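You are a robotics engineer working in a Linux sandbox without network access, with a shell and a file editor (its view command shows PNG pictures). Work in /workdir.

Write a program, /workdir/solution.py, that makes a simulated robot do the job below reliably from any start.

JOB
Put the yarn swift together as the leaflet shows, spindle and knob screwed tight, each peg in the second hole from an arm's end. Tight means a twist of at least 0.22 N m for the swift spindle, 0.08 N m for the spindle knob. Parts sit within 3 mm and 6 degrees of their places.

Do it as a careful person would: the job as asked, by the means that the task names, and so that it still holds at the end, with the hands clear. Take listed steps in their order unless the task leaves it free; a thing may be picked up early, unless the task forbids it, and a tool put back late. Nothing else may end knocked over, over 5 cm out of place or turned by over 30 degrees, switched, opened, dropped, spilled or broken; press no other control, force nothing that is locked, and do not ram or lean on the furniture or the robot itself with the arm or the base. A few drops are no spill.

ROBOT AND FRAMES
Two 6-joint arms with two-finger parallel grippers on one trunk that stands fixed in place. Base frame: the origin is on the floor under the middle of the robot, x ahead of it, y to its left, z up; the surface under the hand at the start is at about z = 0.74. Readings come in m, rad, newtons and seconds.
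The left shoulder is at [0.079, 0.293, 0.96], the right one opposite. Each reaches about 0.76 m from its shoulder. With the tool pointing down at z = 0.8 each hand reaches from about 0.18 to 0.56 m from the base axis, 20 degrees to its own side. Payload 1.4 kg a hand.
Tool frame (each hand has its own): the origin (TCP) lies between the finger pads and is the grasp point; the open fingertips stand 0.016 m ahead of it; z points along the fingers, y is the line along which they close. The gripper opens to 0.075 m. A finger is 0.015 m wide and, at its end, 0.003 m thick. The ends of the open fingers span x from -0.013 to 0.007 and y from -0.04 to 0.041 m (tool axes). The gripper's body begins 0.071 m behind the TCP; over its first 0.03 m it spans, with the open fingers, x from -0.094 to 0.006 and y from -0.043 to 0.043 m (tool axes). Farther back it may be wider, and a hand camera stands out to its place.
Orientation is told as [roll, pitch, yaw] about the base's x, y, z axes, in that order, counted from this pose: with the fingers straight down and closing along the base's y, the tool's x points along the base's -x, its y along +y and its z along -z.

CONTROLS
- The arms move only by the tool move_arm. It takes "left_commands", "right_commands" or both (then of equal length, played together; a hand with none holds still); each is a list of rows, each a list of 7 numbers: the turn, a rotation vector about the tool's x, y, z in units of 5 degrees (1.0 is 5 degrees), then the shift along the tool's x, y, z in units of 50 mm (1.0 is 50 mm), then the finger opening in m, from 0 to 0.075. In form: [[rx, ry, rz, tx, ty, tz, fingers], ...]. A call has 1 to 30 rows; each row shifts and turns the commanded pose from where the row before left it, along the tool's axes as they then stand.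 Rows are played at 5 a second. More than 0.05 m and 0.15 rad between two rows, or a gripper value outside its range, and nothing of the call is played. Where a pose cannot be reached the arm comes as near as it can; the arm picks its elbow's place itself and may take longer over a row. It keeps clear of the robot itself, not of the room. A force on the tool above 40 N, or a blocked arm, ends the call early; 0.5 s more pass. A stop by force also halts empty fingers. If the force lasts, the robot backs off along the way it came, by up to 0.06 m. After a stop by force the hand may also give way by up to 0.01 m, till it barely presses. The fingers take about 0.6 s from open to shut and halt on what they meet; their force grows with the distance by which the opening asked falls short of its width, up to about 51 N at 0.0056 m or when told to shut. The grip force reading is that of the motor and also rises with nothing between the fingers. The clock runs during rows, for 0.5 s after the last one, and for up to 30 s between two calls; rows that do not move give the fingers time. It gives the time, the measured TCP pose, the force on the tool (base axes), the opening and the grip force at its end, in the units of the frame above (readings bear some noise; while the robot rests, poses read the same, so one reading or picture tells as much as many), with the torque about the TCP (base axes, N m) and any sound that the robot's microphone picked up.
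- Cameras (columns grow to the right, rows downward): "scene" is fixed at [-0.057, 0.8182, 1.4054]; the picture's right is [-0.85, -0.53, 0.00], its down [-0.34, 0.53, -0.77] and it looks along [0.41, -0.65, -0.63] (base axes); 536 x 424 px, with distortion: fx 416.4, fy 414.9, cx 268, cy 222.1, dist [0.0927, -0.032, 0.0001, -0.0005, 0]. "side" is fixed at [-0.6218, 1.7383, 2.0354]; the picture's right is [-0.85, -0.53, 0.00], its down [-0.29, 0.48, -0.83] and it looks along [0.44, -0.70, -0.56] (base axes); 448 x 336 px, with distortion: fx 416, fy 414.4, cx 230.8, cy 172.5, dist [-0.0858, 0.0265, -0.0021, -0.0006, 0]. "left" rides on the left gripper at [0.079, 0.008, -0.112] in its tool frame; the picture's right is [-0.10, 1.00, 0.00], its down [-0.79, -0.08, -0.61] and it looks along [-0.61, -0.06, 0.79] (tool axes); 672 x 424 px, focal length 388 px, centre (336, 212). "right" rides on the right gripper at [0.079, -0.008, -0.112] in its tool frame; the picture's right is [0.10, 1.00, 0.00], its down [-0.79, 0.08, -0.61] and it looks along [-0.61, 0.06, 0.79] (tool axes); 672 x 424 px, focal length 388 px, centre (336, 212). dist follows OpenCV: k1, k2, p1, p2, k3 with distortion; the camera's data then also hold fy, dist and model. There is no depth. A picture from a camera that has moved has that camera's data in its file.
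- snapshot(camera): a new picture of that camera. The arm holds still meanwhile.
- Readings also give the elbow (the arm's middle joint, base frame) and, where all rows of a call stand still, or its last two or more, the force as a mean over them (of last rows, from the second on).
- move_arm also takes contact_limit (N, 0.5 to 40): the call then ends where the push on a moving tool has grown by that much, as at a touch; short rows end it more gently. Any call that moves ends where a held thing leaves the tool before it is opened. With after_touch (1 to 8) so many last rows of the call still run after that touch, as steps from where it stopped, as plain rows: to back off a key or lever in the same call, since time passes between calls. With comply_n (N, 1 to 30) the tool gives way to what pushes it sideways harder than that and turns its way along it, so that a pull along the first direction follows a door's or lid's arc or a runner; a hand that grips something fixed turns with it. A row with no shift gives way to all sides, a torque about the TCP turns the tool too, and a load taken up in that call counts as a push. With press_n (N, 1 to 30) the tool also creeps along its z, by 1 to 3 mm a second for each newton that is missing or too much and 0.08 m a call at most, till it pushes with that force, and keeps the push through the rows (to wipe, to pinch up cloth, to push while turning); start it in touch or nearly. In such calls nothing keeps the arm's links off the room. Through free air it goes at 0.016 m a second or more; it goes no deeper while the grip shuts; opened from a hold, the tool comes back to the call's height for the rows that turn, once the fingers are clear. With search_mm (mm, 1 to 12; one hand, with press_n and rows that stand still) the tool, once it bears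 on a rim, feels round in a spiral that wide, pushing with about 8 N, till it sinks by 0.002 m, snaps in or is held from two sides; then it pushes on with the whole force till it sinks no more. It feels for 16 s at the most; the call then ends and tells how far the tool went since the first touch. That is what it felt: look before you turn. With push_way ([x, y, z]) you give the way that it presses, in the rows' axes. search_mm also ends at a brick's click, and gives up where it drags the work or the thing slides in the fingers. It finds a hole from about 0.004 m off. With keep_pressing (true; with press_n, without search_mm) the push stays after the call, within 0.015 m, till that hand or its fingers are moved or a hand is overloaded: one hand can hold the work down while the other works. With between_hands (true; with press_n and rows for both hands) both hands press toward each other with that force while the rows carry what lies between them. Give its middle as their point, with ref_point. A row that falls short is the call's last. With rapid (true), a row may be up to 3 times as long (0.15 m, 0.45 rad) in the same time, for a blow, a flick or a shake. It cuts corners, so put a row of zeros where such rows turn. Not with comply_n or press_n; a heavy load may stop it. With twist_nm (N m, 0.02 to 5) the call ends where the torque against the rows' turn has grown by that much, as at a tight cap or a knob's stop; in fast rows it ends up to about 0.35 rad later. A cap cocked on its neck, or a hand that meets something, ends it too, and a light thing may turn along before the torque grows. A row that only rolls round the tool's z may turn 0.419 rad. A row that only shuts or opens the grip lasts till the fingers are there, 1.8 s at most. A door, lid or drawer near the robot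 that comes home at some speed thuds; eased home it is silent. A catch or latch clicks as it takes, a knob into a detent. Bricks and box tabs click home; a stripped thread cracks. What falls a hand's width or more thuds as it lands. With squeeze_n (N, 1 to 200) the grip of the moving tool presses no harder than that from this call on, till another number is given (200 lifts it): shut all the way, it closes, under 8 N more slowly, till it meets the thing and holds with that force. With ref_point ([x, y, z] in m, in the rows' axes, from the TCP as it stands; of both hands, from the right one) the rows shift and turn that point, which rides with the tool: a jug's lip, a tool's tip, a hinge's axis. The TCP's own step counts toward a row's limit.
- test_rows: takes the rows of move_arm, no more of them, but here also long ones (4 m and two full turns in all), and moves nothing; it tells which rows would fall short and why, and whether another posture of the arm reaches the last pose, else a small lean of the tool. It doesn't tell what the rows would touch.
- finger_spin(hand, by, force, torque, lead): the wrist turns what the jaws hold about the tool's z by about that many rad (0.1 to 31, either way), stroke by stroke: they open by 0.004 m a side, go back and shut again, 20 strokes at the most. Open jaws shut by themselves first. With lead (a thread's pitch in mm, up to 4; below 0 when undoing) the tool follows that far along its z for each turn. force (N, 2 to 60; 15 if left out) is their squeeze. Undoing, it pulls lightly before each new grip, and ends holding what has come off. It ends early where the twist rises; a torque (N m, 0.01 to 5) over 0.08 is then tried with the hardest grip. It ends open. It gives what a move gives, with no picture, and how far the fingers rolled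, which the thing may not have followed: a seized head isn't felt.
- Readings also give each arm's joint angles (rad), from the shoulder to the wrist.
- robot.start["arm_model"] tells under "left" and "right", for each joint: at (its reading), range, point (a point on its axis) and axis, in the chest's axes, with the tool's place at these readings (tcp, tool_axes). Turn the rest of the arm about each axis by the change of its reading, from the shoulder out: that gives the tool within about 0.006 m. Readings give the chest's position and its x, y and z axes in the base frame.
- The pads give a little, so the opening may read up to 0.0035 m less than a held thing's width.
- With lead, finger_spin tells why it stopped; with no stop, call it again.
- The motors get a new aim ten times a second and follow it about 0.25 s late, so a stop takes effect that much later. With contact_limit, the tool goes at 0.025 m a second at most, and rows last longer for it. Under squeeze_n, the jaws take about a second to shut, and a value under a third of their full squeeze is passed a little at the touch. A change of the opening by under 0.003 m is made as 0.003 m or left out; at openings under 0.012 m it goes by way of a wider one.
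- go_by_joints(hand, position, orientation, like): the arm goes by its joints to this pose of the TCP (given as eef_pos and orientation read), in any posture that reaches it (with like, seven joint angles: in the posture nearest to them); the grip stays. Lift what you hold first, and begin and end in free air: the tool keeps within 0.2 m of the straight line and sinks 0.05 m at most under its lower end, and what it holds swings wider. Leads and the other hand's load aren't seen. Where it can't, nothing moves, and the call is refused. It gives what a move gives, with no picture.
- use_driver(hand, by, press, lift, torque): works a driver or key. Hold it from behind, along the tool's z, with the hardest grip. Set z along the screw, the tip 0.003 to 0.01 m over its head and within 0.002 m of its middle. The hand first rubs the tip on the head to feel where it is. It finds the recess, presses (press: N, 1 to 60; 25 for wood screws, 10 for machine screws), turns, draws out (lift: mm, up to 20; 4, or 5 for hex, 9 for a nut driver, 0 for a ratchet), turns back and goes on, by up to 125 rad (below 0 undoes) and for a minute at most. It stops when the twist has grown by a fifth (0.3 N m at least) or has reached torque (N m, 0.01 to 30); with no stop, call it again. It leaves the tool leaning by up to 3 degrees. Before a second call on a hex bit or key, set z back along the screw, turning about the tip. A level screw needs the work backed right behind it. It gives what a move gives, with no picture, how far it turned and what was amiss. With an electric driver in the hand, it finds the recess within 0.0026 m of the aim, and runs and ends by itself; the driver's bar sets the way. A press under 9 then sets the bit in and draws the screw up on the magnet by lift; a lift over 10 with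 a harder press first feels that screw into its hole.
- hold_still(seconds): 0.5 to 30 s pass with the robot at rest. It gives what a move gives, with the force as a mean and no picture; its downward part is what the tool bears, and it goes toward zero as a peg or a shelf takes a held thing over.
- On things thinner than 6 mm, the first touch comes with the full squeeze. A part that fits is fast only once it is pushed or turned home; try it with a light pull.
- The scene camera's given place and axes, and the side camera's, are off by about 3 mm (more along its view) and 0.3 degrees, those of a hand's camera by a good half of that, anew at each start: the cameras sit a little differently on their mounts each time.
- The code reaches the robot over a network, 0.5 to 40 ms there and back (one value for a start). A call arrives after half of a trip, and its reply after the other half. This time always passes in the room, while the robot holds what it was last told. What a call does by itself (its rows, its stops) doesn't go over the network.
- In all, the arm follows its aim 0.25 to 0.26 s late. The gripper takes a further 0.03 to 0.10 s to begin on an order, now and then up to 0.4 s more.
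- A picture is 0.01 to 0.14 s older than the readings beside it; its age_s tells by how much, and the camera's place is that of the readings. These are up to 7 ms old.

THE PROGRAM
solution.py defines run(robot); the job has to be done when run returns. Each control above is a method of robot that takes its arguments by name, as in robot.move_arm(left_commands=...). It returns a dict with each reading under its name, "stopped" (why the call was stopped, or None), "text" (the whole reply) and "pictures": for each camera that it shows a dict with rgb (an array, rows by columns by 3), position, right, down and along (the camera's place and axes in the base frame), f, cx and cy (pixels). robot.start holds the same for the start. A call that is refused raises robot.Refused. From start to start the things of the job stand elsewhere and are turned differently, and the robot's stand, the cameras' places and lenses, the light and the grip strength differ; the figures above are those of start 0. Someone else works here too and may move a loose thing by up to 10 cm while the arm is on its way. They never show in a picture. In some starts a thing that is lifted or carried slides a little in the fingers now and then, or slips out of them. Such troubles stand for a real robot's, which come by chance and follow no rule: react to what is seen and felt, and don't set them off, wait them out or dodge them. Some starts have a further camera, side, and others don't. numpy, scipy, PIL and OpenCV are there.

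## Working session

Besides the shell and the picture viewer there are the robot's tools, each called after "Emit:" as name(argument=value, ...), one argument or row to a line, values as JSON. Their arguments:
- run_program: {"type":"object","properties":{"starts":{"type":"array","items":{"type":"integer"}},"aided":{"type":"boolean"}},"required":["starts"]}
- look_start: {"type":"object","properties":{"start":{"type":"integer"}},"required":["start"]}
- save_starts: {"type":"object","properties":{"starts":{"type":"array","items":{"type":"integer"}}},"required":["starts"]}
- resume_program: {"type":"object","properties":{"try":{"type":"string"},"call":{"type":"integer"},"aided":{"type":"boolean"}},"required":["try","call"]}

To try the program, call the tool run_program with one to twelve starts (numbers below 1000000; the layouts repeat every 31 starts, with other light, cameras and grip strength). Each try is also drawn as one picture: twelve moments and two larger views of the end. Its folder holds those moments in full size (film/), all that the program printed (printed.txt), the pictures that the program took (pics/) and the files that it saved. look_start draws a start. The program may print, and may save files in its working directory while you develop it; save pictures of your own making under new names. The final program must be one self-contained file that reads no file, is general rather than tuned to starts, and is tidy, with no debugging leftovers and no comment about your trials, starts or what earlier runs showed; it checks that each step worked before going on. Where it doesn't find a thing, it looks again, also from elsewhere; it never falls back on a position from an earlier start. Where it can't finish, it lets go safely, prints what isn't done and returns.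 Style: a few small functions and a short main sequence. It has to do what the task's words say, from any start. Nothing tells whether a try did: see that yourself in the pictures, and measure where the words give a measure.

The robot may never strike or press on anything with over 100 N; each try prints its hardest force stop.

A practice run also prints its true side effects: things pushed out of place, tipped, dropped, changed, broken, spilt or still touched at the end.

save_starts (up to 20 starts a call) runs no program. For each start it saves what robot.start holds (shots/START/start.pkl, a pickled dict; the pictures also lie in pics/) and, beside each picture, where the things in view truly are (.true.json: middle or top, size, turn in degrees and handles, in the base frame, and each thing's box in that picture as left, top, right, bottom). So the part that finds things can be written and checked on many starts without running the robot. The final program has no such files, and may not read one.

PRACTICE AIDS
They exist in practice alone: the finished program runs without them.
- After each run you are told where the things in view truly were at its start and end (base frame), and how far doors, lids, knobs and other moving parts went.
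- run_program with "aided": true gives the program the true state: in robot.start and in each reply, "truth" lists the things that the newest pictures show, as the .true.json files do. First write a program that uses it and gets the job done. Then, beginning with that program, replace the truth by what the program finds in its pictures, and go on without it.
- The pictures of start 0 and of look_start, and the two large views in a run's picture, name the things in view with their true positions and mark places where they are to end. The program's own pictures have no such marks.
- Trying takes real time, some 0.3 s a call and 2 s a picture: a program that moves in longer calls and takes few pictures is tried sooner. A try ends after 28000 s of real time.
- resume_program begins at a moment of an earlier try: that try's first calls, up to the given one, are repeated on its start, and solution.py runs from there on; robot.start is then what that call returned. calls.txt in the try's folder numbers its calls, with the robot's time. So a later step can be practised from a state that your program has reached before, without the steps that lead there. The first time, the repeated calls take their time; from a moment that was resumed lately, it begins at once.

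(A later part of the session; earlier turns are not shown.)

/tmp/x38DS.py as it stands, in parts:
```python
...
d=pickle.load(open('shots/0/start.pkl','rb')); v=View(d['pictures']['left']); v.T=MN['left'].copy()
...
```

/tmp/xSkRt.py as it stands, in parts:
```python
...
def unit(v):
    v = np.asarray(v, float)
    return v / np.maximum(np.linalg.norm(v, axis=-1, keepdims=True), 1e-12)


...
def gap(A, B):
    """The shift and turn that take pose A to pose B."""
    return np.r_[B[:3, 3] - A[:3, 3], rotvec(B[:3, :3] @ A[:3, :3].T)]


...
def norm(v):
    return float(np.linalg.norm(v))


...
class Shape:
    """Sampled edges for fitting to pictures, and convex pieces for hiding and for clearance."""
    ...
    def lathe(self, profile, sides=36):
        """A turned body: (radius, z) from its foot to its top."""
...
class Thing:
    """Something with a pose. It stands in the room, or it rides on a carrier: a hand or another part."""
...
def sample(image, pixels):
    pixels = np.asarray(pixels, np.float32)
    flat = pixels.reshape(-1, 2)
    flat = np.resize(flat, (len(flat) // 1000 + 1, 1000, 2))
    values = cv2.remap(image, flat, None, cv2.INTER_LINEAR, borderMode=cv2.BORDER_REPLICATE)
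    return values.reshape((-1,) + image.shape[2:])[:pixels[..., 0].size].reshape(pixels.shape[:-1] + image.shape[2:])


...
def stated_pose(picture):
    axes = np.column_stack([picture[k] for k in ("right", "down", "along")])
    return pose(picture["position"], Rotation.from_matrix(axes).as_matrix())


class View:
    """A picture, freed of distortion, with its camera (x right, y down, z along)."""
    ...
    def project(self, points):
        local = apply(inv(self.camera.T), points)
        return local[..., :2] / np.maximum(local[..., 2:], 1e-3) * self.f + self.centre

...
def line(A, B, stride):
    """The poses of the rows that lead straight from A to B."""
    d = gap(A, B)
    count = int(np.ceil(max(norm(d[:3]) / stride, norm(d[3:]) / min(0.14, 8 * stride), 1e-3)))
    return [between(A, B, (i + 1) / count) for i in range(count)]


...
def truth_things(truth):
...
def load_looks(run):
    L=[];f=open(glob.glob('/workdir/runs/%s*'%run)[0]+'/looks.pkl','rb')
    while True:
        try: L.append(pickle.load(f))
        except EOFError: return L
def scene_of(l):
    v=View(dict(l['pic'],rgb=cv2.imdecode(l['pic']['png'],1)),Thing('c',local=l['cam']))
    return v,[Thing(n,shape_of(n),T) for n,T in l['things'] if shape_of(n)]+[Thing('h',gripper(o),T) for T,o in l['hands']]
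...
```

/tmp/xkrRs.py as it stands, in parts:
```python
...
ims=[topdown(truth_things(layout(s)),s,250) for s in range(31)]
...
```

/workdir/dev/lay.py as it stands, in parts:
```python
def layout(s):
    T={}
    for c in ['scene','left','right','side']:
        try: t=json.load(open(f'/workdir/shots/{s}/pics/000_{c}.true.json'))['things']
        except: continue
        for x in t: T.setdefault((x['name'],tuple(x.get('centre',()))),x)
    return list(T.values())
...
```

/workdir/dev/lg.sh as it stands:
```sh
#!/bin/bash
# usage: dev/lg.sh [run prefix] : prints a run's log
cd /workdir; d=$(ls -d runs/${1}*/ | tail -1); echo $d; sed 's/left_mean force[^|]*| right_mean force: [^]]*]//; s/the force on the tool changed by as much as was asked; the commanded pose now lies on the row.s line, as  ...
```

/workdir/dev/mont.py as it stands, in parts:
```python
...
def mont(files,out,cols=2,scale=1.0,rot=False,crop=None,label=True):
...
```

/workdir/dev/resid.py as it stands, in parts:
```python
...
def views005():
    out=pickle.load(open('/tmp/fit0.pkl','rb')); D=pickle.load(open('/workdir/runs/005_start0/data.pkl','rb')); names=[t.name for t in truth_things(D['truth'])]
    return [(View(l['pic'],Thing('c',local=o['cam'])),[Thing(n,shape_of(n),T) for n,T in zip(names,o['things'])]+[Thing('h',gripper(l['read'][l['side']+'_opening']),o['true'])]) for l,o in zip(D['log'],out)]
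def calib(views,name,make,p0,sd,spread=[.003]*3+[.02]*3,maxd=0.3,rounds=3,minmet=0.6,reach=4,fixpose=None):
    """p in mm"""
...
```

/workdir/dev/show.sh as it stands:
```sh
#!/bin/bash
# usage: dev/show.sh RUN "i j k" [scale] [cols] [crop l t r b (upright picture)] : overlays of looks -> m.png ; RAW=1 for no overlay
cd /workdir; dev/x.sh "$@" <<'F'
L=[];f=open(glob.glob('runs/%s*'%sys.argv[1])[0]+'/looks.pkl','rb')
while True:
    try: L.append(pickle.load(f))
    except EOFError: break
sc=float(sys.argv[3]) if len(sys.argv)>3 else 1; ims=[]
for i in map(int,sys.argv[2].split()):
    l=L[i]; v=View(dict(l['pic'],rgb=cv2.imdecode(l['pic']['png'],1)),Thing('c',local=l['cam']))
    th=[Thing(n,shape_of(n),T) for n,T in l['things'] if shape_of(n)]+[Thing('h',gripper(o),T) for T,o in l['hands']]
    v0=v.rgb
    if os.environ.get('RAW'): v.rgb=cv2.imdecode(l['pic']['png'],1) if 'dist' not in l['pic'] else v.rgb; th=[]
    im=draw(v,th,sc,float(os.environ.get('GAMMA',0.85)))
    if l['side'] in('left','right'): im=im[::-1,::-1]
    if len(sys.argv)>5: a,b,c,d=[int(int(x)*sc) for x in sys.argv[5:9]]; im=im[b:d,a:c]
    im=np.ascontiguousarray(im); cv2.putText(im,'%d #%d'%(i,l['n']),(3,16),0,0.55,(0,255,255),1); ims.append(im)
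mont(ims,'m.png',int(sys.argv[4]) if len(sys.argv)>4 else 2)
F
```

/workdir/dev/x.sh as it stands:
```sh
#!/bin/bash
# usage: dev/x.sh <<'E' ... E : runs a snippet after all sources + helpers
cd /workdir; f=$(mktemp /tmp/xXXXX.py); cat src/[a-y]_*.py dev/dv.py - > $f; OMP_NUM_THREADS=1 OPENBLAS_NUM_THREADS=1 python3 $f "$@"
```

View /workdir/m.png

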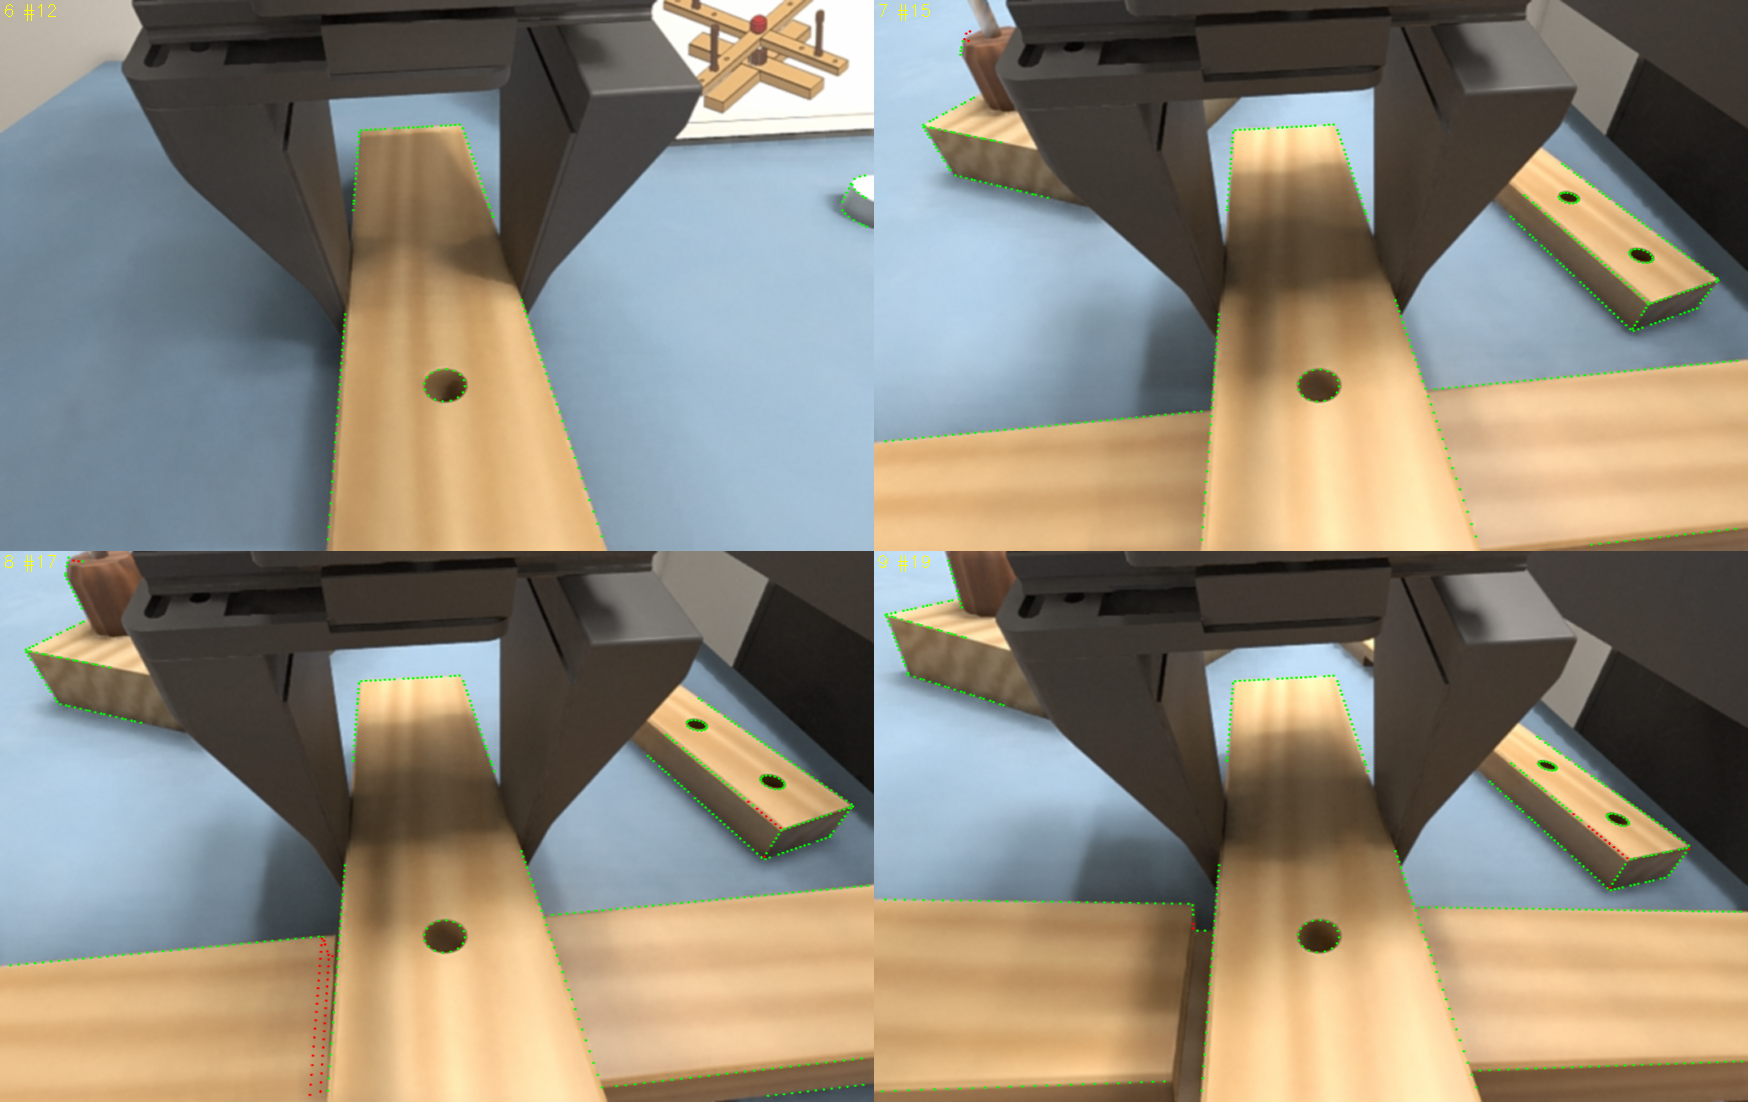

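```bash
cd /workdir; dev/lg.sh 011_start48 260 | grep look; cat dev/lay.py - <<'E' | dev/x.sh
L=load_looks('011_start48'); tr=truth_things(layout(17))
for i,l in enumerate(L[:10]):
    s=''
    for n,T in l['things']:
        if n in('peg','upper foot'): continue
        u=min(tr,key=lambda u:norm(u.p-T[:3,3])); d=gap(u.T,T); s+=' %s %s %.1f'%(n[0]+n[-3:],(d[:3]*1000).round(0).astype(int),np.degrees(d[5]))
    print(i,s)
E
dev/show.sh 011_start48 "0 1 2 3" 1.0 2
```

```text
 look 0 left Ufoot(24.5,6.2,11.3|3.1) Lfoot(-17.8,-0.4,-3.9|0.9) block(-3.4,-0.4,-0.2|1.6) spindle(-1.7,1.0,-0.3|0.0) ring(-10.0,4.7,-1.9|0.6)
 look 1 right Uarm(29.3,16.7,9.2|5.9) block(-1.2,-0.2,0.5|1.4) peg(0.5,-0.2,-0.0|0.0) peg.
 look 2 left Lfoot(-3.7,-1.1,-0.7|0.2) Larm(-12.5,-3.9,1.6|1.3) knob(-1.6,2.7,-0.7|0.1) Ufoot(-0.0,-0.9,-0.6|0.1)
 look 3 left Ufoot(-12.0,0.8,-2.5|0.8) ring(7.8,-1.1,2.6|0.6)
 look 4 left Ufoot(-3.2,0.4,-0.1|0.5) ring(0.4,0.0,0.4|0.1)
 look 5 left Ufoot(-0.2,0.4,-0.2|0.1) ring(0.3,0.2,-0.2|0.1)
 look 6 left Ufoot(-0.5,0.1,0.4|0.2) ring(-0.1,-0.0,0.0|0.0)
 look 7 left Lfoot(-0.8,0.1,0.3|0.4) Uarm(-4.2,-1.5,2.2|0.7) Ufoot(0.0,0.1,0.0|0.0) block(-2.5,-1.3,-1.3|0.3) spindle.
 look 8 left Lfoot(0.1,-0.7,-0.1|0.1) Uarm(-0.4,-0.2,0.1|0.0) Ufoot(0.0,0.0,0.0|0.0) block(-0.7,-0.5,0.0|0.1) spindle(-0.6,-0.0,0.1|0.0)
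 look 9 left Lfoot(-4.3,0.6,0.1|0.3) Uarm(0.6,0.1,0.2|0.1) Ufoot(0.0,0.0,0.1|0.0) block(-0.1,0.1,-0.8|0.2) spindle.
 look 10 left Lfoot(1.1,-0.5,-1.6|1.0) Uarm(0.6,0.3,0.1|0.1) Ufoot(0.0,0.1,0.1|0.0) block(0.7,0.7,1.1|0.2) spindle.
 look 11 left Uarm(-1.1,-0.9,2.0|0.3) Lfoot(-0.2,0.6,0.1|0.1) Ufoot(-11.4,-0.3,2.1|0.2) block(-1.0,0.2,-0.8|0.1) peg. peg.
0  loot [-6 -3  0] 1.1 ring [-6  3  0] -0.0 larm [0 0 0] 0.0 uarm [0 0 0] 0.0 sdle [-1  0  0] 0.0 knob [0 0 0] 0.0 bock [ 0 -1  0] 1.2
1  loot [-5 -2  0] 0.9 ring [-5  3  0] -0.0 larm [0 0 0] 0.0 uarm [ 0 -1  0] 0.3 sdle [-1  1  0] 0.0 knob [0 0 0] 0.0 bock [-1  0  0] 0.9
2  loot [-3 -1  0] 0.6 ring [-4  2  0] -0.0 larm [-6 -2  0] 0.5 uarm [ 0 -1  0] 0.2 sdle [-1  0  0] 0.0 knob [-1  2  0] -0.0 bock [-1  0  0] 0.6
3  loot [-3 -1  0] 0.4 ring [1 1 0] -0.0 larm [-5 -2  0] 0.4 uarm [ 0 -1  0] 0.1 sdle [0 0 0] 0.0 knob [-1  2  0] -0.0 bock [0 0 0] 0.4
4  loot [-2 -1  0] 0.4 ring [2 1 0] -0.0 larm [-4 -1  0] 0.3 uarm [ 0 -1  0] 0.1 sdle [0 0 0] 0.0 knob [-1  2  0] -0.0 bock [0 0 0] 0.4
5  loot [-2 -1  0] 0.3 ring [2 1 0] -0.0 larm [-4 -1  0] 0.3 uarm [ 0 -1  0] 0.1 sdle [0 0 0] 0.0 knob [-1  1  0] -0.0 bock [0 0 0] 0.4
6  loot [-2 -1  0] 0.3 ring [2 1 0] -0.0 larm [-4 -1  0] 0.3 uarm [ 0 -1  0] 0.1 sdle [0 0 0] 0.0 knob [-1  1  0] -0.0 bock [0 0 0] 0.4
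7  loot [-1  0 -1] 0.6 ring [3 2 0] 0.0 larm [-3 -1  0] 0.3 uarm [-1 -2  0] 0.4 sdle [0 0 0] 0.0 knob [-1  2  0] -0.0 bock [0 0 0] 0.3
8  loot [-1  0 -1] 0.7 ring [3 2 0] 0.0 larm [-3 -1  0] 0.3 uarm [-1 -2  0] 0.4 sdle [-1  0  0] 0.0 knob [0 2 0] -0.0 bock [-1  0  0] 0.3
9  loot [-3  0 -1] 0.5 ring [3 2 0] 0.0 larm [-3 -1  0] 0.3 uarm [-1 -2  0] 0.3 sdle [-1  0  0] 0.0 knob [0 2 0] -0.0 bock [-1  0  0] 0.3
```

View /workdir/m.png

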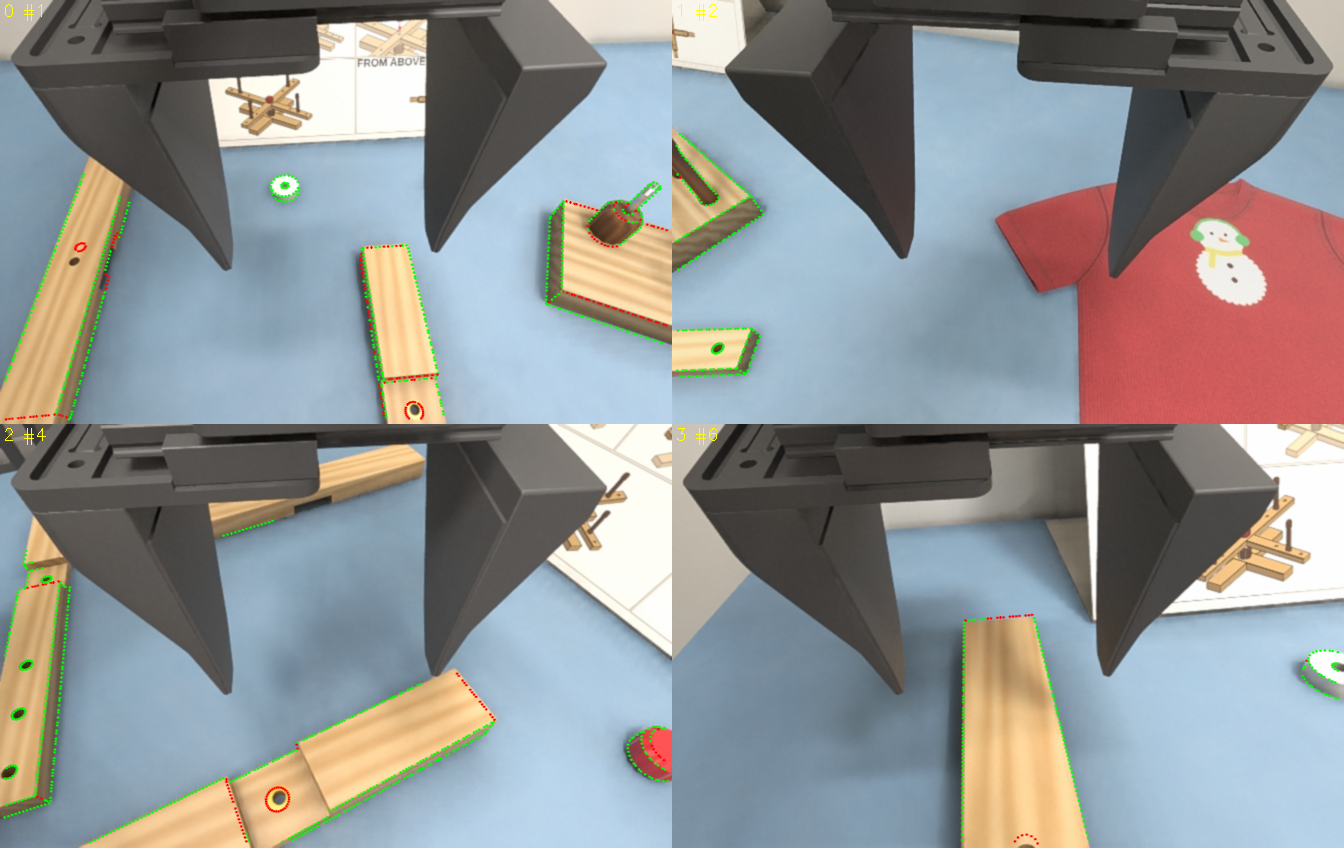

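```bash
cd /workdir; RAW=1 GAMMA=0.7 dev/show.sh 011_start0 "4 6 8 11 13 15" 2 3 190 0 490 424
```

```text
(no output)
```

View /workdir/m.png

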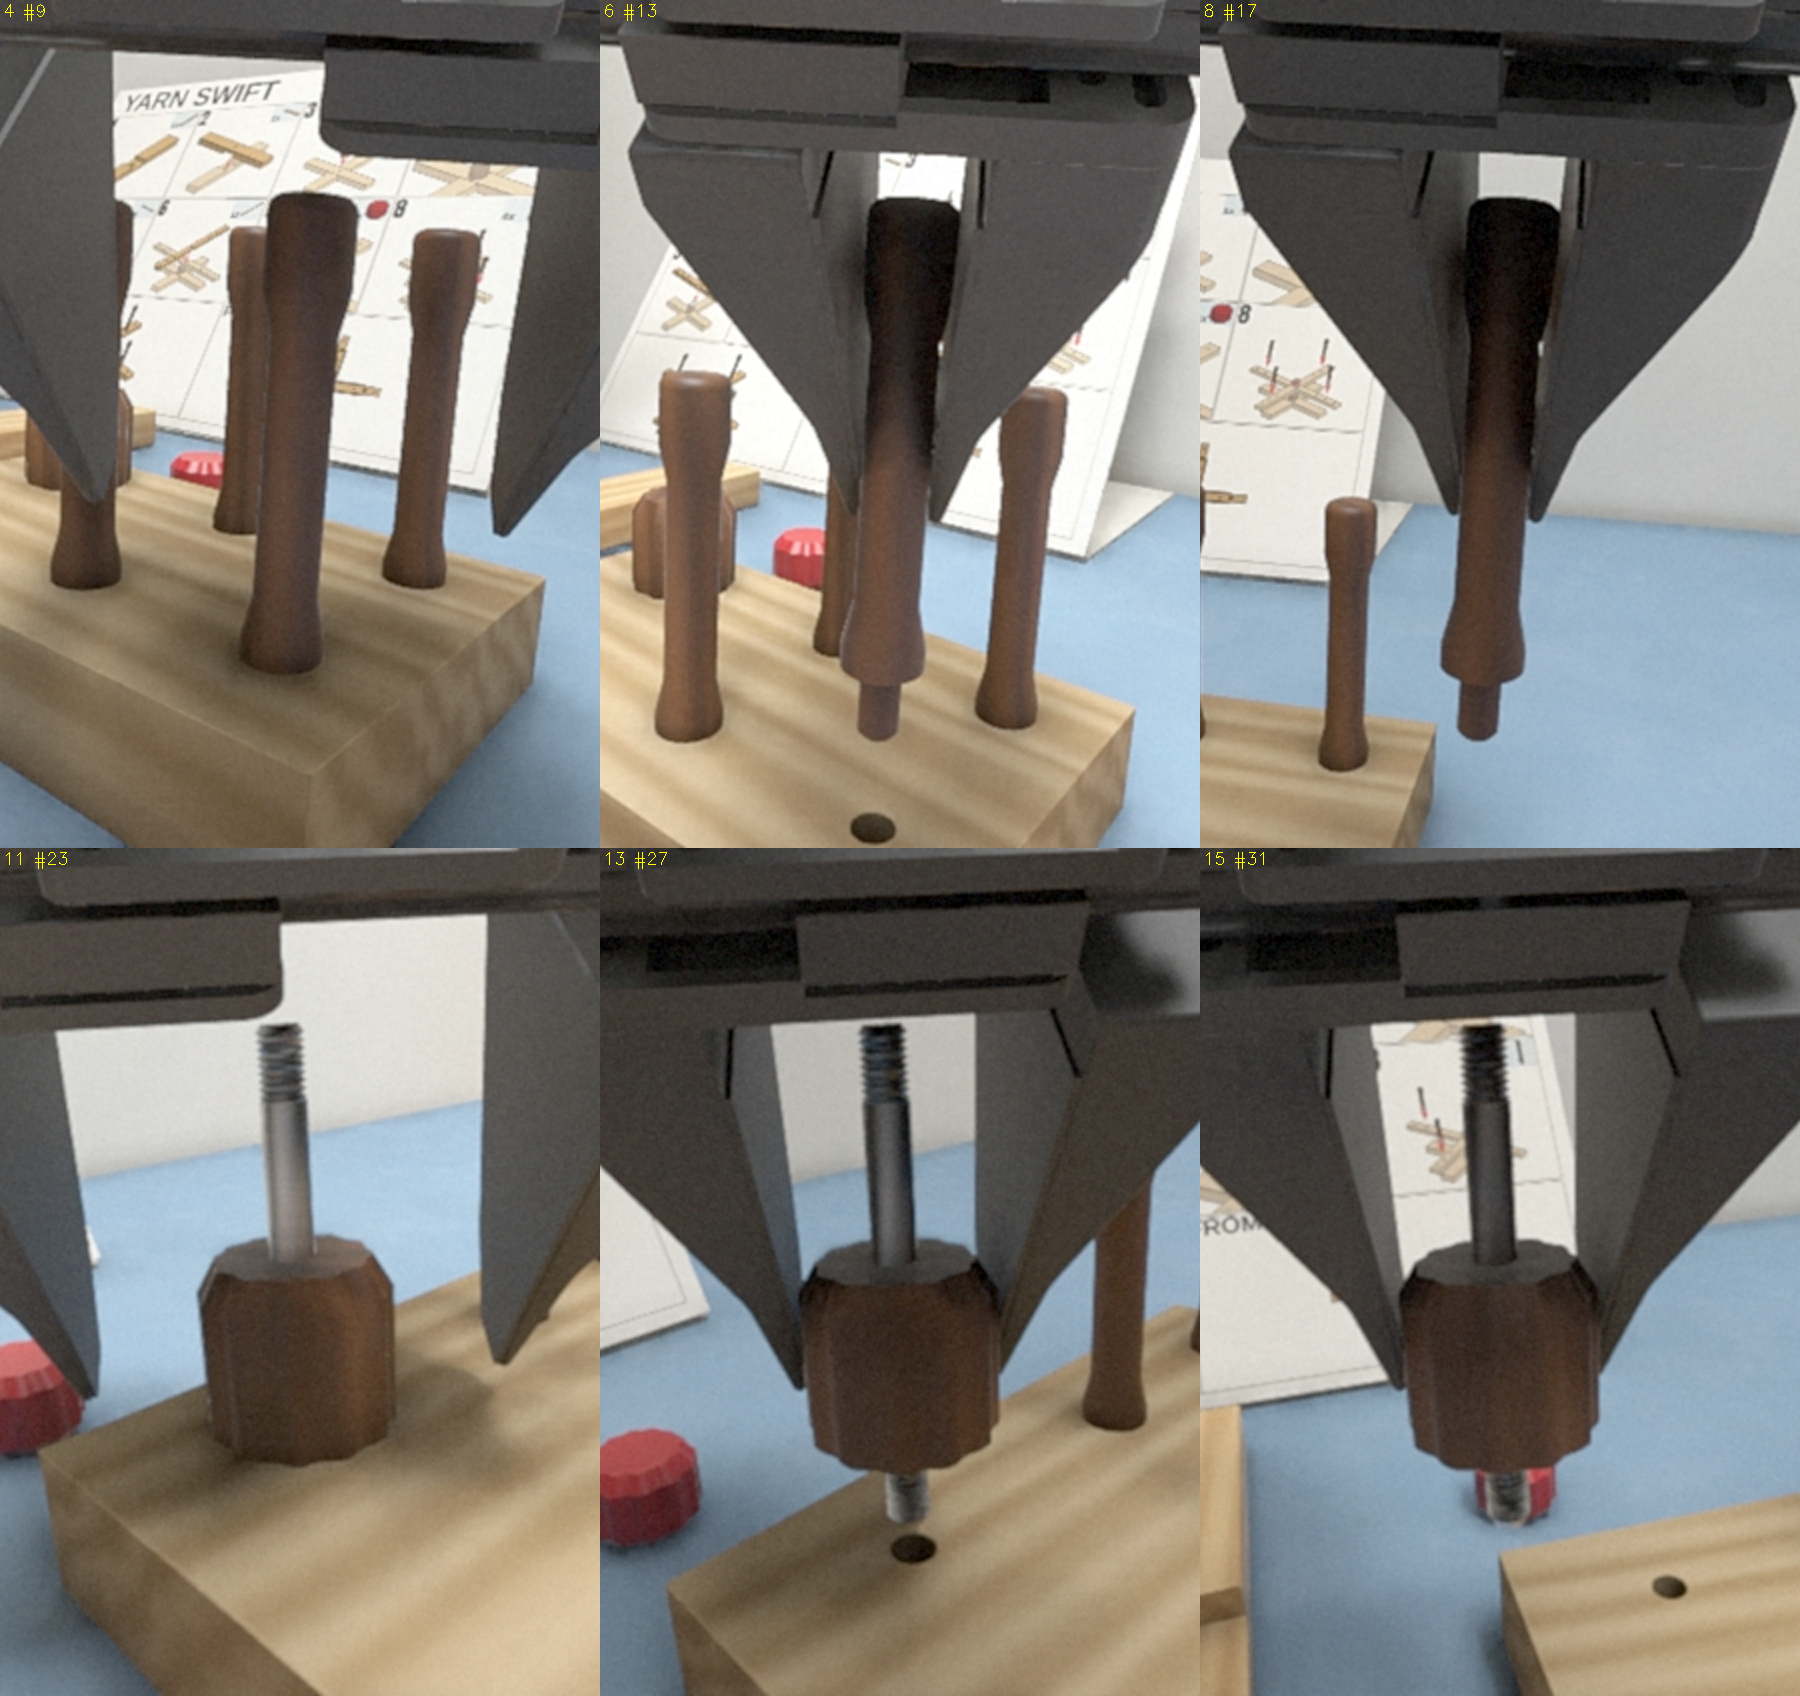

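```bash
cd /workdir; cat dev/resid.py; cat > /tmp/rect.py <<'E'
L=load_looks('011_start0'); ims=[]
for i,name,k in ((4,'peg',0),(8,'peg',0),(11,'spindle',0),(14,'spindle',0),(10,'knob',0),(11,'knob',0),(13,'knob',0)):
    v,th=scene_of(L[i]); c=[t for t in th if t.name==name]; t=min(c,key=lambda t:norm(t.p-v.camera.p))
    ax=t.T[:3,2]; side=unit(np.cross(ax,v.camera.p-t.p))
    zz,rr=np.meshgrid(np.arange(55,-55,-.125),np.arange(-20,20,.125),indexing='ij')
    pts=t.p+(zz[...,None]*ax+rr[...,None]*side)/1000
    raw=cv2.imdecode(L[i]['pic']['png'],1).astype(np.float32)
    im=(255*(np.clip(sample(raw,v.project(pts)),0,255)/255)**.7).astype(np.uint8)[:,:,::-1].copy()
    for z in range(-50,55,5): cv2.line(im,(0,(55-z)*8),(12 if z%10 else 25,(55-z)*8),(0,255,0)); z%10 or cv2.putText(im,str(z),(27,(55-z)*8+4),0,.4,(0,255,0))
    for r in range(-20,20,4): cv2.line(im,((r+20)*8,870),((r+20)*8,880),(0,255,0))
    ims.append(im); print(i,name,'elev',np.degrees(np.arcsin(unit(v.camera.p-t.p)@ax)),norm(v.camera.p-t.p))
mont(ims[:6],'m.png',6)
E
dev/x.sh < /tmp/rect.py
```

```text
def residuals(views,name,shape,spread=[.003]*3+[.02]*3,key=None,maxd=0.3,show=True):
    acc={}
    for v,th in views:
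        for t in th:
            if t.name!=name or norm(t.p-v.camera.p)>maxd: continue
            u=Thing(name,shape,t.T); others=[o for o in th if o is not t]
            for k in range(2):
                r=v.fit(u,others,np.diag(np.square(spread)))
                if r: u.local=r[0]
            if not r or r[2]<0.6: continue
            rows,nr,ol=v.edges(u,others); pts=apply(u.T,rows[:,:3]); px=v.project(pts); off,w=v.probe(px,nr,ol,rows[:,12]==HOLE,5)
            d=apply(inv(v.camera.T),pts)[:,2]/v.f[0]
            for row,o,ww,dd,oo in zip(rows,off,w,d,ol):
                if ww>.3: acc.setdefault(key(row,oo),[]).append(o*dd*1000)
    if show:
        for k in sorted(acc): a=np.array(acc[k]); print('  ',k,len(a),'med %.2f iqr %.2f'%(np.median(a),np.subtract(*np.percentile(a,[75,25]))))
    return acc
def barkey(row,o):
    if row[12]==HOLE: return ('hole',round(abs(row[0]),1),'')
    f=row[6:9]+row[9:12]; ax='xyz'[np.abs(row[3:6]).argmax()]
    return (ax+(' notch' if abs(row[0])<.024 else ' end' if ax!='x' else ''),('top' if f[2]>.5 else 'bot' if f[2]<-.5 else 'vert'),'outline' if o else 'crease')
def views005():
    out=pickle.load(open('/tmp/fit0.pkl','rb')); D=pickle.load(open('/workdir/runs/005_start0/data.pkl','rb')); names=[t.name for t in truth_things(D['truth'])]
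    return [(View(l['pic'],Thing('c',local=o['cam'])),[Thing(n,shape_of(n),T) for n,T in zip(names,o['things'])]+[Thing('h',gripper(l['read'][l['side']+'_opening']),o['true'])]) for l,o in zip(D['log'],out)]
def calib(views,name,make,p0,sd,spread=[.003]*3+[.02]*3,maxd=0.3,rounds=3,minmet=0.6,reach=4,fixpose=None):
    """p in mm"""
    p=np.array(p0,float); n=len(p); S=np.diag(np.square(spread))
    for rnd in range(rounds):
        sh=make(p/1000); shs=[make((p+1e-4*e)/1000) for e in np.eye(n)]
        H=np.diag(1/np.square(sd)); b=H@(np.array(p0)-p); cnt=0; rs=[]
        for v,th in views:
            for t in th:
                if t.name!=name or norm(t.p-v.camera.p)>maxd: continue
                u=Thing(name,sh,t.T); others=[o for o in th if o is not t]
                r=v.fit(u,others,S)
                if not r or r[2]<minmet: continue
                u.local=r[0]
                rows,nr,ol=v.edges(u,others)
                if len(rows)<12: continue
                px,fl=v.flow(u,rows); off,w=v.probe(px,nr,ol,rows[:,12]==HOLE,reach)
                Jp=np.einsum('pi,pik->pk',nr,fl); cols=[]
                for s2 in shs:
                    r2=v.edges(Thing(name,s2,u.T),others)[0]
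                    if len(r2)!=len(rows) or np.abs(r2[:,:3]-rows[:,:3]).max()>1e-5: break
                    cols.append(((v.project(apply(u.T,r2[:,:3]))-px)*nr).sum(1)/1e-4)
                else:
                    J=np.c_[np.column_stack(cols),Jp]; w=w/(1+(off/1.2)**2)**2/0.7**2
                    A=J.T@(J*w[:,None]); g=J.T@(w*off); A[n:,n:]+=np.linalg.inv(S); g[n:]-=np.linalg.inv(S)@gap(t.T,u.T)
                    K=A[:n,n:]@np.linalg.inv(A[n:,n:]); H+=A[:n,:n]-K@A[n:,:n]; b+=g[:n]-K@g[n:]; cnt+=1; rs.append(r[2])
        p+=np.linalg.solve(H,b)
    print(name,cnt,'met %.2f'%np.mean(rs),p.round(2),'+-',np.sqrt(np.diag(np.linalg.inv(H))).round(2))
    return p
4 peg elev 13.20121956101508 0.13994740578076037
8 peg elev 12.54945724502288 0.13513723072842457
11 spindle elev 19.862895788108503 0.13661552008324587
14 spindle elev 20.14587692768559 0.14017141865702656
10 knob elev 27.641096099095357 0.24302653955839668
11 knob elev 24.85779731717427 0.21513639168384466
13 knob elev 31.893704631764507 0.2280976801745446
```

View /workdir/m.png

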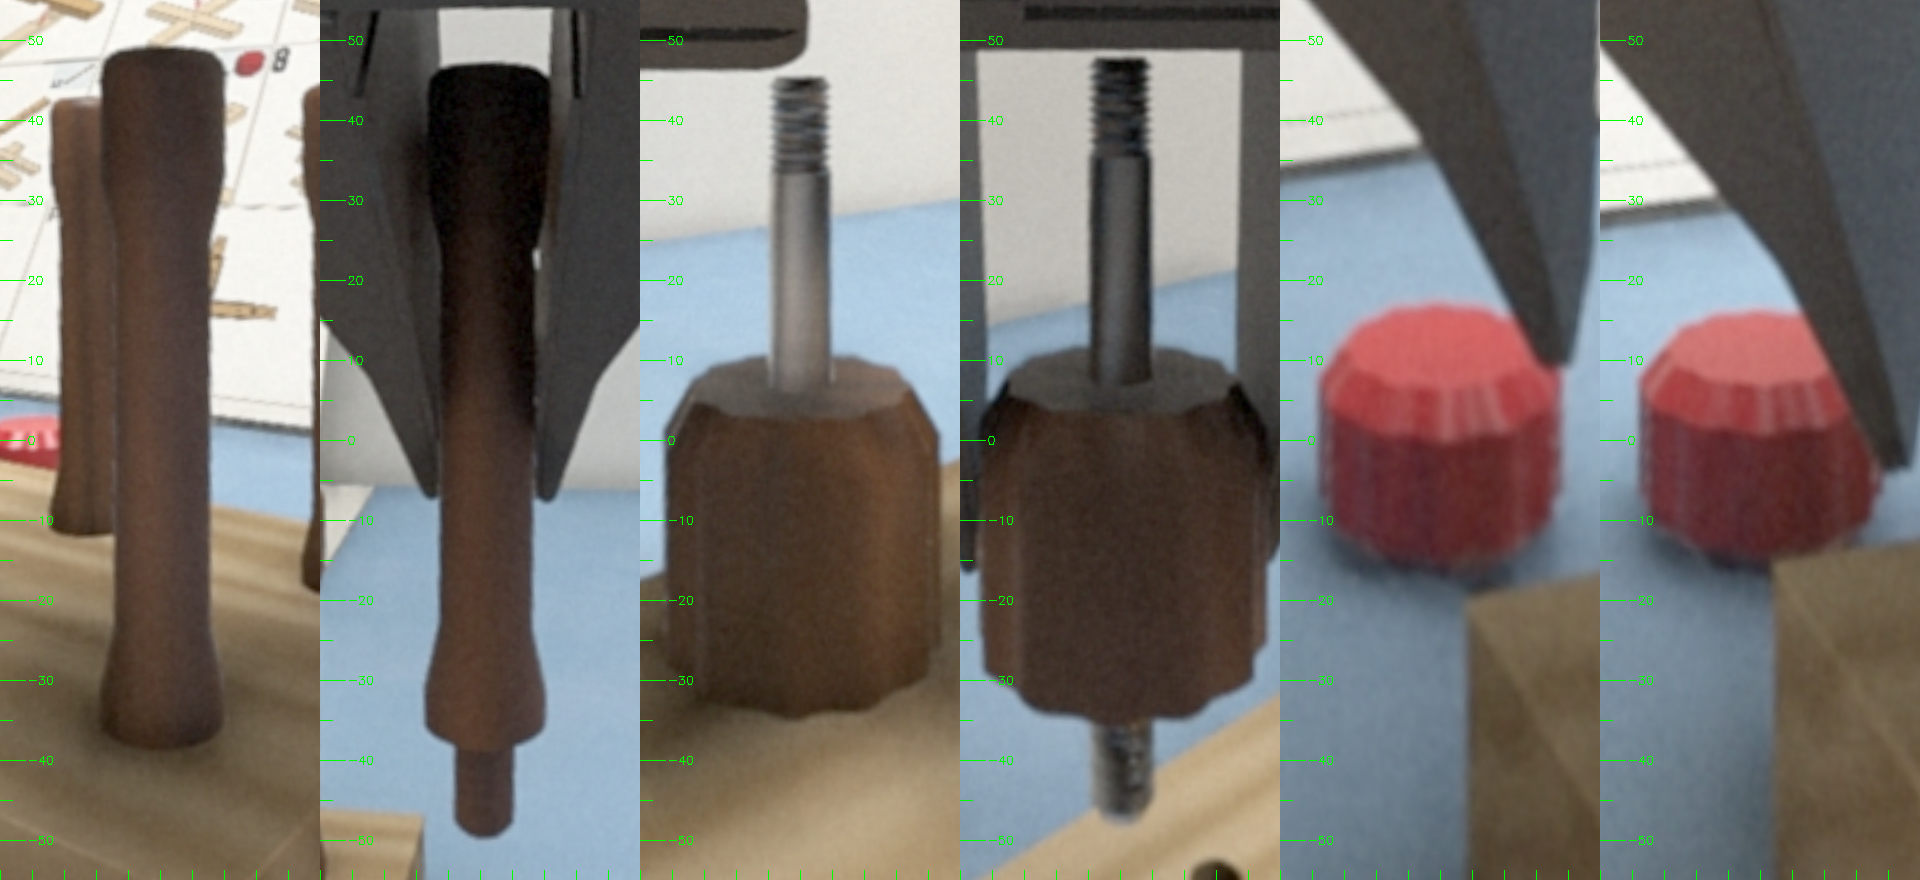

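```bash
cd /workdir; cat dev/resid.py - <<'E' | dev/x.sh
V=[scene_of(l) for l in load_looks('011_start0')[2:]]
try: V5=views005()
except Exception as e: print(e); V5=[]
peg=lambda p: Shape().lathe([(p[0]-.0008,-.049),(p[0],-.048),(p[0],-.035),(p[1],-.035),(p[1],p[2]),(p[3],p[4]),(p[3],p[5]),(p[6],p[7]),(p[6],p[8]),(p[9],.049)])
p=calib(V+V5,'peg',peg,[3.7,7.7,-32,6,-23,25,7.7,32,47,6],[.3,.3,1,.3,2,2,.3,2,1,1],maxd=0.22,rounds=3)
sp=lambda p: Shape().lathe([(p[0]-.0008,-.045),(p[0],-.044),(p[0],-.025),(p[1],-.025),(p[1],p[2]),(p[3],p[4]),(p[5],p[4]),(p[5],p[6])])
p=calib(V+V5,'spindle',sp,[3.7,16.8,2,13.5,7,3.75,45],[.3,.3,1,1,1,.3,.3],maxd=0.22,rounds=3,minmet=.5)
kn=lambda p: Shape().lathe([(p[0],-.0115),(p[0],p[1]),(p[2],p[3])])
p=calib(V+V5,'knob',kn,[15,7,12,11.3],[.3,1,1,.3],maxd=0.25,rounds=3,minmet=.5)
E
```

```text
peg 30 met 0.88 [  3.75   7.77 -31.33   5.98 -22.9   25.04   7.77  33.14  47.48   6.01] +- [0.06 0.03 0.27 0.01 0.23 0.23 0.03 0.25 0.06 0.09]
spindle 8 met 0.74 [ 3.91 17.06  1.24 13.78  6.63  3.75 44.85] +- [0.06 0.07 0.25 0.08 0.15 0.02 0.24]
knob 3 met 0.74 [15.06  6.96 11.64 11.21] +- [0.13 0.28 0.17 0.26]
```

```bash
cd /workdir; python3 - <<'E'
import re
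s=open('src/b_shapes.py').read()
a=s.index('KNOB = '); b=s.index('BLOCK = ')
s=s[:a]+'''KNOB = Shape().lathe([(0.0151, -0.0115), (0.0151, 0.007), (0.0117, 0.0113)])
SPINDLE = Shape().lathe([(0.003, -0.045), (0.0039, -0.044), (0.0039, -0.025), (0.017, -0.025), (0.017, 0.0012),
                         (0.0138, 0.0067), (0.00375, 0.0067), (0.00375, 0.045)])
PEG = Shape().lathe([(0.003, -0.049), (0.00375, -0.048), (0.00375, -0.035), (0.0078, -0.035), (0.0078, -0.0313),
                     (0.006, -0.023), (0.006, 0.025), (0.0078, 0.033), (0.0078, 0.0475), (0.006, 0.049)])
'''+s[b:]
open('src/b_shapes.py','w').write(s)
E
cut -c1-190 runs/007_start0/log.txt | grep -v "^left\|^right\|^time\|^chest" | head -80; grep -c . runs/007_start17/log.txt
```

```text
read test # NOTES (keep up to date)
- de
home t 2.2 mm [ 0.3 -0.9  0.9] deg [ 0.11  0.23 -0.11] q [ 3.54  3.01 -7.88  8.54  2.56  1.54] F [-2.9, -1.2, 0.3] None
hold t 3.2 mm [ 0.2 -0.8  1.1] deg [ 0.11  0.23 -0.11] q [ 3.27  2.45 -7.81  9.02  2.56  1.27] F [-0.6, -0.9, 0.5] None
hold t 4.2 mm [ 0.3 -0.7  1.1] deg [ 0.17  0.23 -0.11] q [ 3.46  2.75 -8.28  9.06  3.55  1.46] F [-0.7, -0.4, -0.8] None
hold t 5.2 mm [ 0.3 -0.7  1.1] deg [ 0.17  0.11 -0.  ] q [ 3.13  0.9  -5.67  6.32  3.26  3.13] F [-1.0, -0.1, 0.5] None
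step [1. 0. 0.] [ 1.9 -0.5  0. ]
step [2. 0. 0.] [ 1.9 -0.5  0.2]
step [3. 0. 0.] [ 1.9 -0.5  0.2]
step [4. 0. 0.] [4.4 0.1 0.7]
step [5. 0. 0.] [4.9 0.  0.7]
step [6. 0. 0.] [ 6.  -0.3  0.6]
step [5. 0. 0.] [6.1 0.2 0.6]
step [4. 0. 0.] [6.1 0.2 0.5]
step [3. 0. 0.] [ 4.8 -0.2 -0.1]
step [2. 0. 0.] [ 1.9 -0.3 -1. ]
step [1. 0. 0.] [ 0.3 -0.4 -0.7]
step [0. 0. 0.] [ 0.  -1.4 -0.8]
step [-1.  0.  0.] [-1.2 -1.3 -0.7]
step [-2.  0.  0.] [-1.5 -1.  -1. ]
step [-3.  0.  0.] [-2.2 -0.5 -1.8]
step [-4.  0.  0.] [-3.2 -1.7 -0.9]
alt8 t 19.5 mm [ 0.64  1.12 -0.38] deg [-0.14 -0.1   0.02] q [-3.33  2.66 -3.3  -0.18 -2.38 -3.35] F [0.3, 0.6, -0.1] None
  hold t 20.5 mm [ 0.64  0.72 -0.38] deg [-0.14 -0.1   0.02] q [-2.42  2.36 -2.77 -0.53 -2.47 -2.44] F [0.7, 0.4, -0.7] None
alt8 t 23.6 mm [-0.43 -0.56  0.11] deg [-0.07  0.08 -0.1 ] q [ 1.01 -0.99  1.41  0.89 -1.01 -0.85] F [-3.1, -0.3, -0.5] None
  hold t 24.6 mm [0.27 0.14 0.11] deg [-0.09 -0.04 -0.1 ] q [-0.62  0.11 -0.99  0.03 -1.42 -2.52] F [-0.2, 0.3, -0.1] None
alt8 t 27.6 mm [-0.19 -0.19 -0.47] deg [-0.06  0.03 -0.  ] q [ 0.05  0.1   1.94 -1.35 -0.93 -0.1 ] F [-1.3, -0.3, -1.2] None
alt8 t 30.5 mm [ 0.52 -0.21 -0.17] deg [-0.02 -0.09 -0.07] q [ 0.7   0.63 -0.71 -1.35 -0.53 -0.54] F [0.4, -0.3, -0.3] None
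alt8 t 33.4 mm [-1.23 -0.39 -1.88] deg [ 0.08 -0.01 -0.01] q [  1.28  -4.3   14.63 -10.37   1.34   1.25] F [-1.6, -0.1, -1.4] None
alt12 t 37.1 mm [-1.08  0.39 -0.51] deg [-0.01  0.03 -0.08] q [-1.05 -2.69  6.87 -3.81 -0.12 -2.42] F [-0.5, 0.1, 0.7] None
  hold t 38.1 mm [-1.08  0.19 -0.51] deg [-0.01  0.03 -0.08] q [-0.57 -2.75  6.97 -3.82 -0.12 -1.94] F [0.3, 0.5, 0.7] None
alt12 t 41.9 mm [-0.77  0.34 -0.32] deg [-0.04  0.04 -0.01] q [-1.42 -1.61  4.05 -1.5  -0.5  -1.54] F [-1.1, 0.4, -0.6] None
  hold t 42.9 mm [-0.77  0.44 -0.32] deg [-0.04  0.04 -0.01] q [-1.66 -1.51  3.89 -1.43 -0.49 -1.77] F [-1.8, -0.4, -0.3] None
alt12 t 46.6 mm [-2.24 -0.43 -0.33] deg [-0.05 -0.01 -0.13] q [ 0.5  -8.02 14.01 -6.33 -0.97 -1.66] F [-0.5, -0.3, 0.0] None
alt12 t 50.3 mm [-0.52  0.49 -0.77] deg [ 0.05  0.03 -0.05] q [-0.97 -0.38  3.91 -3.09  1.19 -1.67] F [-0.3, 1.0, -0.2] None
alt12 t 54.0 mm [-0.89 -0.02 -0.43] deg [-0.05  0.15 -0.12] q [-0.22 -0.35  2.56  0.28 -0.98 -2.17] F [1.1, -0.8, -0.1] None
slow t 57.4 mm [-0.96 -0.88 -1.26] deg [ 0.01  0.23 -0.11] q [ 2.47  2.11  2.73 -0.87  0.62  0.53] F [0.5, 0.3, 0.5] None
  hold t 58.4 mm [-1.06 -1.18 -1.26] deg [ 0.01  0.23 -0.11] q [ 3.22  1.7   3.41 -1.11  0.66  1.28] F [0.0, -1.0, 0.5] None
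slow t 61.9 mm [-1.06 -1.17 -0.61] deg [ 0.16 -0.04 -0.22] q [ 3.46 -5.48 11.11 -7.17  2.4  -0.15] F [-1.1, 0.8, -0.9] None
  hold t 62.9 mm [-1.06 -1.17 -0.61] deg [ 0.16 -0.04 -0.22] q [ 3.46 -5.48 11.11 -7.17  2.4  -0.15] F [-2.0, 0.3, 0.6] None
slow t 66.1 mm [-0.73  0.83 -1.19] deg [ 0.02  0.14 -0.01] q [-1.97  1.77  2.51 -1.93  1.04 -2.14] F [-2.3, -0.6, -0.4] None
slow t 69.6 mm [-0.42 -1.4   0.18] deg [ 0.15 -0.09  0.07] q [ 3.73 -4.94  7.36 -4.34  2.27  5.  ] F [0.0, 0.3, 0.0] None
slow t 72.9 mm [-1.57 -0.56 -2.29] deg [ 0.14  0.39 -0.11] q [ 2.45  2.38  6.75 -2.84  3.48  0.02] F [0.1, -0.5, -0.6] None
none t 75.0 mm [-0.29 -2.53  0.62] deg [-0.08 -0.42 -0.59] q [  5.71 -14.16  21.64 -15.07  -2.07  -5.  ] F [-1.7, -0.7, 0.0] None
  hold t 76.0 mm [-0.29 -2.53  0.62] deg [-0.08 -0.42 -0.59] q [  5.71 -14.16  21.64 -15.07  -2.07  -5.  ] F [-2.0, -0.4, 0.6] None
none t 78.4 mm [ 0.3   0.09 -0.29] deg [ 0.09  0.34 -0.09] q [ 1.31  6.51 -7.29  6.29  2.82 -0.32] F [1.1, 0.4, 0.0] None
  hold t 79.4 mm [ 0.2   0.09 -0.29] deg [ 0.09  0.34 -0.09] q [ 1.25  6.14 -6.75  6.11  2.82 -0.37] F [1.2, 0.1, 0.3] None
none t 81.5 mm [0.95 0.92 3.21] deg [ 0.42  0.1  -0.58] q [  2.25   0.45 -13.87  13.45   7.36  -7.98] F [-0.6, -0.4, 0.2] None
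none t 83.6 mm [ 0.96 -1.16 -2.35] deg [ 0.09  0.27 -0.03] q [ 4.67  9.19 -3.63 -1.85  2.26  4.44] F [0.6, -0.3, -0.3] None
none t 85.8 mm [-2.44  0.48 -0.53] deg [-0.1  -0.24  0.05] q [ -2.95 -15.6   28.15 -16.1   -2.09  -2.45] F [-1.0, -1.2, 0.4] None
low t 87.1 mm [-1.  -0.8  0.3] deg [-0.17  0.12 -0.29] q [ 1.03 -2.23  3.08  1.58 -2.66 -3.97] F [2.4, 0.6, 1.5] None
touch t 88.2 mm [-2.1  0.  40.4] deg [-0.29  0.23 -0.11] q [ -2.32 -93.6  -19.01 117.32  -4.34  -4.32] F [0.3, -0.7, 0.2] stopped in row 3 (left hand): the force on the tool changed by as mu
stopped in row 3 (left hand): the force on the tool changed by as much as was asked; the commanded pose now lies on the row's line, as far along as the tool got
hold t 89.3 mm [-2.1  0.  40.3] deg [-0.29  0.23 -0.11] q [ -2.32 -93.39 -18.92 117.02  -4.34  -4.32] F [-0.3, -1.1, -0.3] None
up t 91.8 mm [ 2.8 -1.1 -1.5] deg [ 0.29 -0.12 -0.  ] q [ 5.56  9.22 -9.87 -2.07  4.63  5.57] F [-0.8, 0.6, 0.2] None
press t 93.1 mm [ 4.2 -0.3 -5.8] deg [ 0.29 -0.63  0.12] q [  3.38  15.22  -2.76 -24.09   3.32   5.39] F [-1.2, 0.1, 3.4] None
press t 94.6 mm [ 4.5 -1.2 -5.9] deg [ 0.29 -0.63  0.  ] q [  5.87  15.92  -3.58 -23.98   3.32   5.87] F [-0.1, -0.2, 5.4] None
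hold t 95.6 mm [ 4.5 -1.3 -5.9] deg [ 0.29 -0.63  0.  ] q [  6.11  15.88  -3.5  -24.01   3.32   6.12] F [-0.3, 0.8, 5.5] None
up t 98.2 mm [ -3.5  -1.3 -12.1] deg [-0.11  0.63  0.11] q [  1.55  21.3   19.77 -29.91  -0.4    3.55] F [-0.6, -0.1, 0.2] None
121
```

```bash
cd /workdir; dev/x.sh <<'E'
ims=[]
for s in (0,25,5):
    d=pickle.load(open(f'shots/{s}/start.pkl','rb'))
    for c in ('scene','side'):
        if c not in d['pictures']: continue
        p=d['pictures'][c]; v=View(p,Thing('c',local=stated_pose(p)))
        sc=1.7 if c=='scene' else 2.03
        im=cv2.resize((255*(v.rgb/255).clip(0,1)**.55).astype(np.uint8)[:,:,::-1],None,fx=sc,fy=sc,interpolation=cv2.INTER_CUBIC)
        for z,col in ((0.80,(0,255,0)),(0.85,(0,0,255))):
            q=v.project([[-.1,.43,z],[.14,.43,z],[.14,-.43,z]]); cv2.polylines(im,[((q+.5)*sc).astype(np.int32)],False,col,1)
        ims.append(im); print(s,c,d['chest position'])
mont(ims[:4],'m.png',2)
E
```

```text
0 scene [0.0001, -0.0, 0.9603]
0 side [0.0001, -0.0, 0.9603]
25 scene [-0.0001, 0.0001, 0.9601]
25 side [-0.0001, 0.0001, 0.9601]
5 scene [0.0, -0.0, 0.96]
5 side [0.0, -0.0, 0.96]
```

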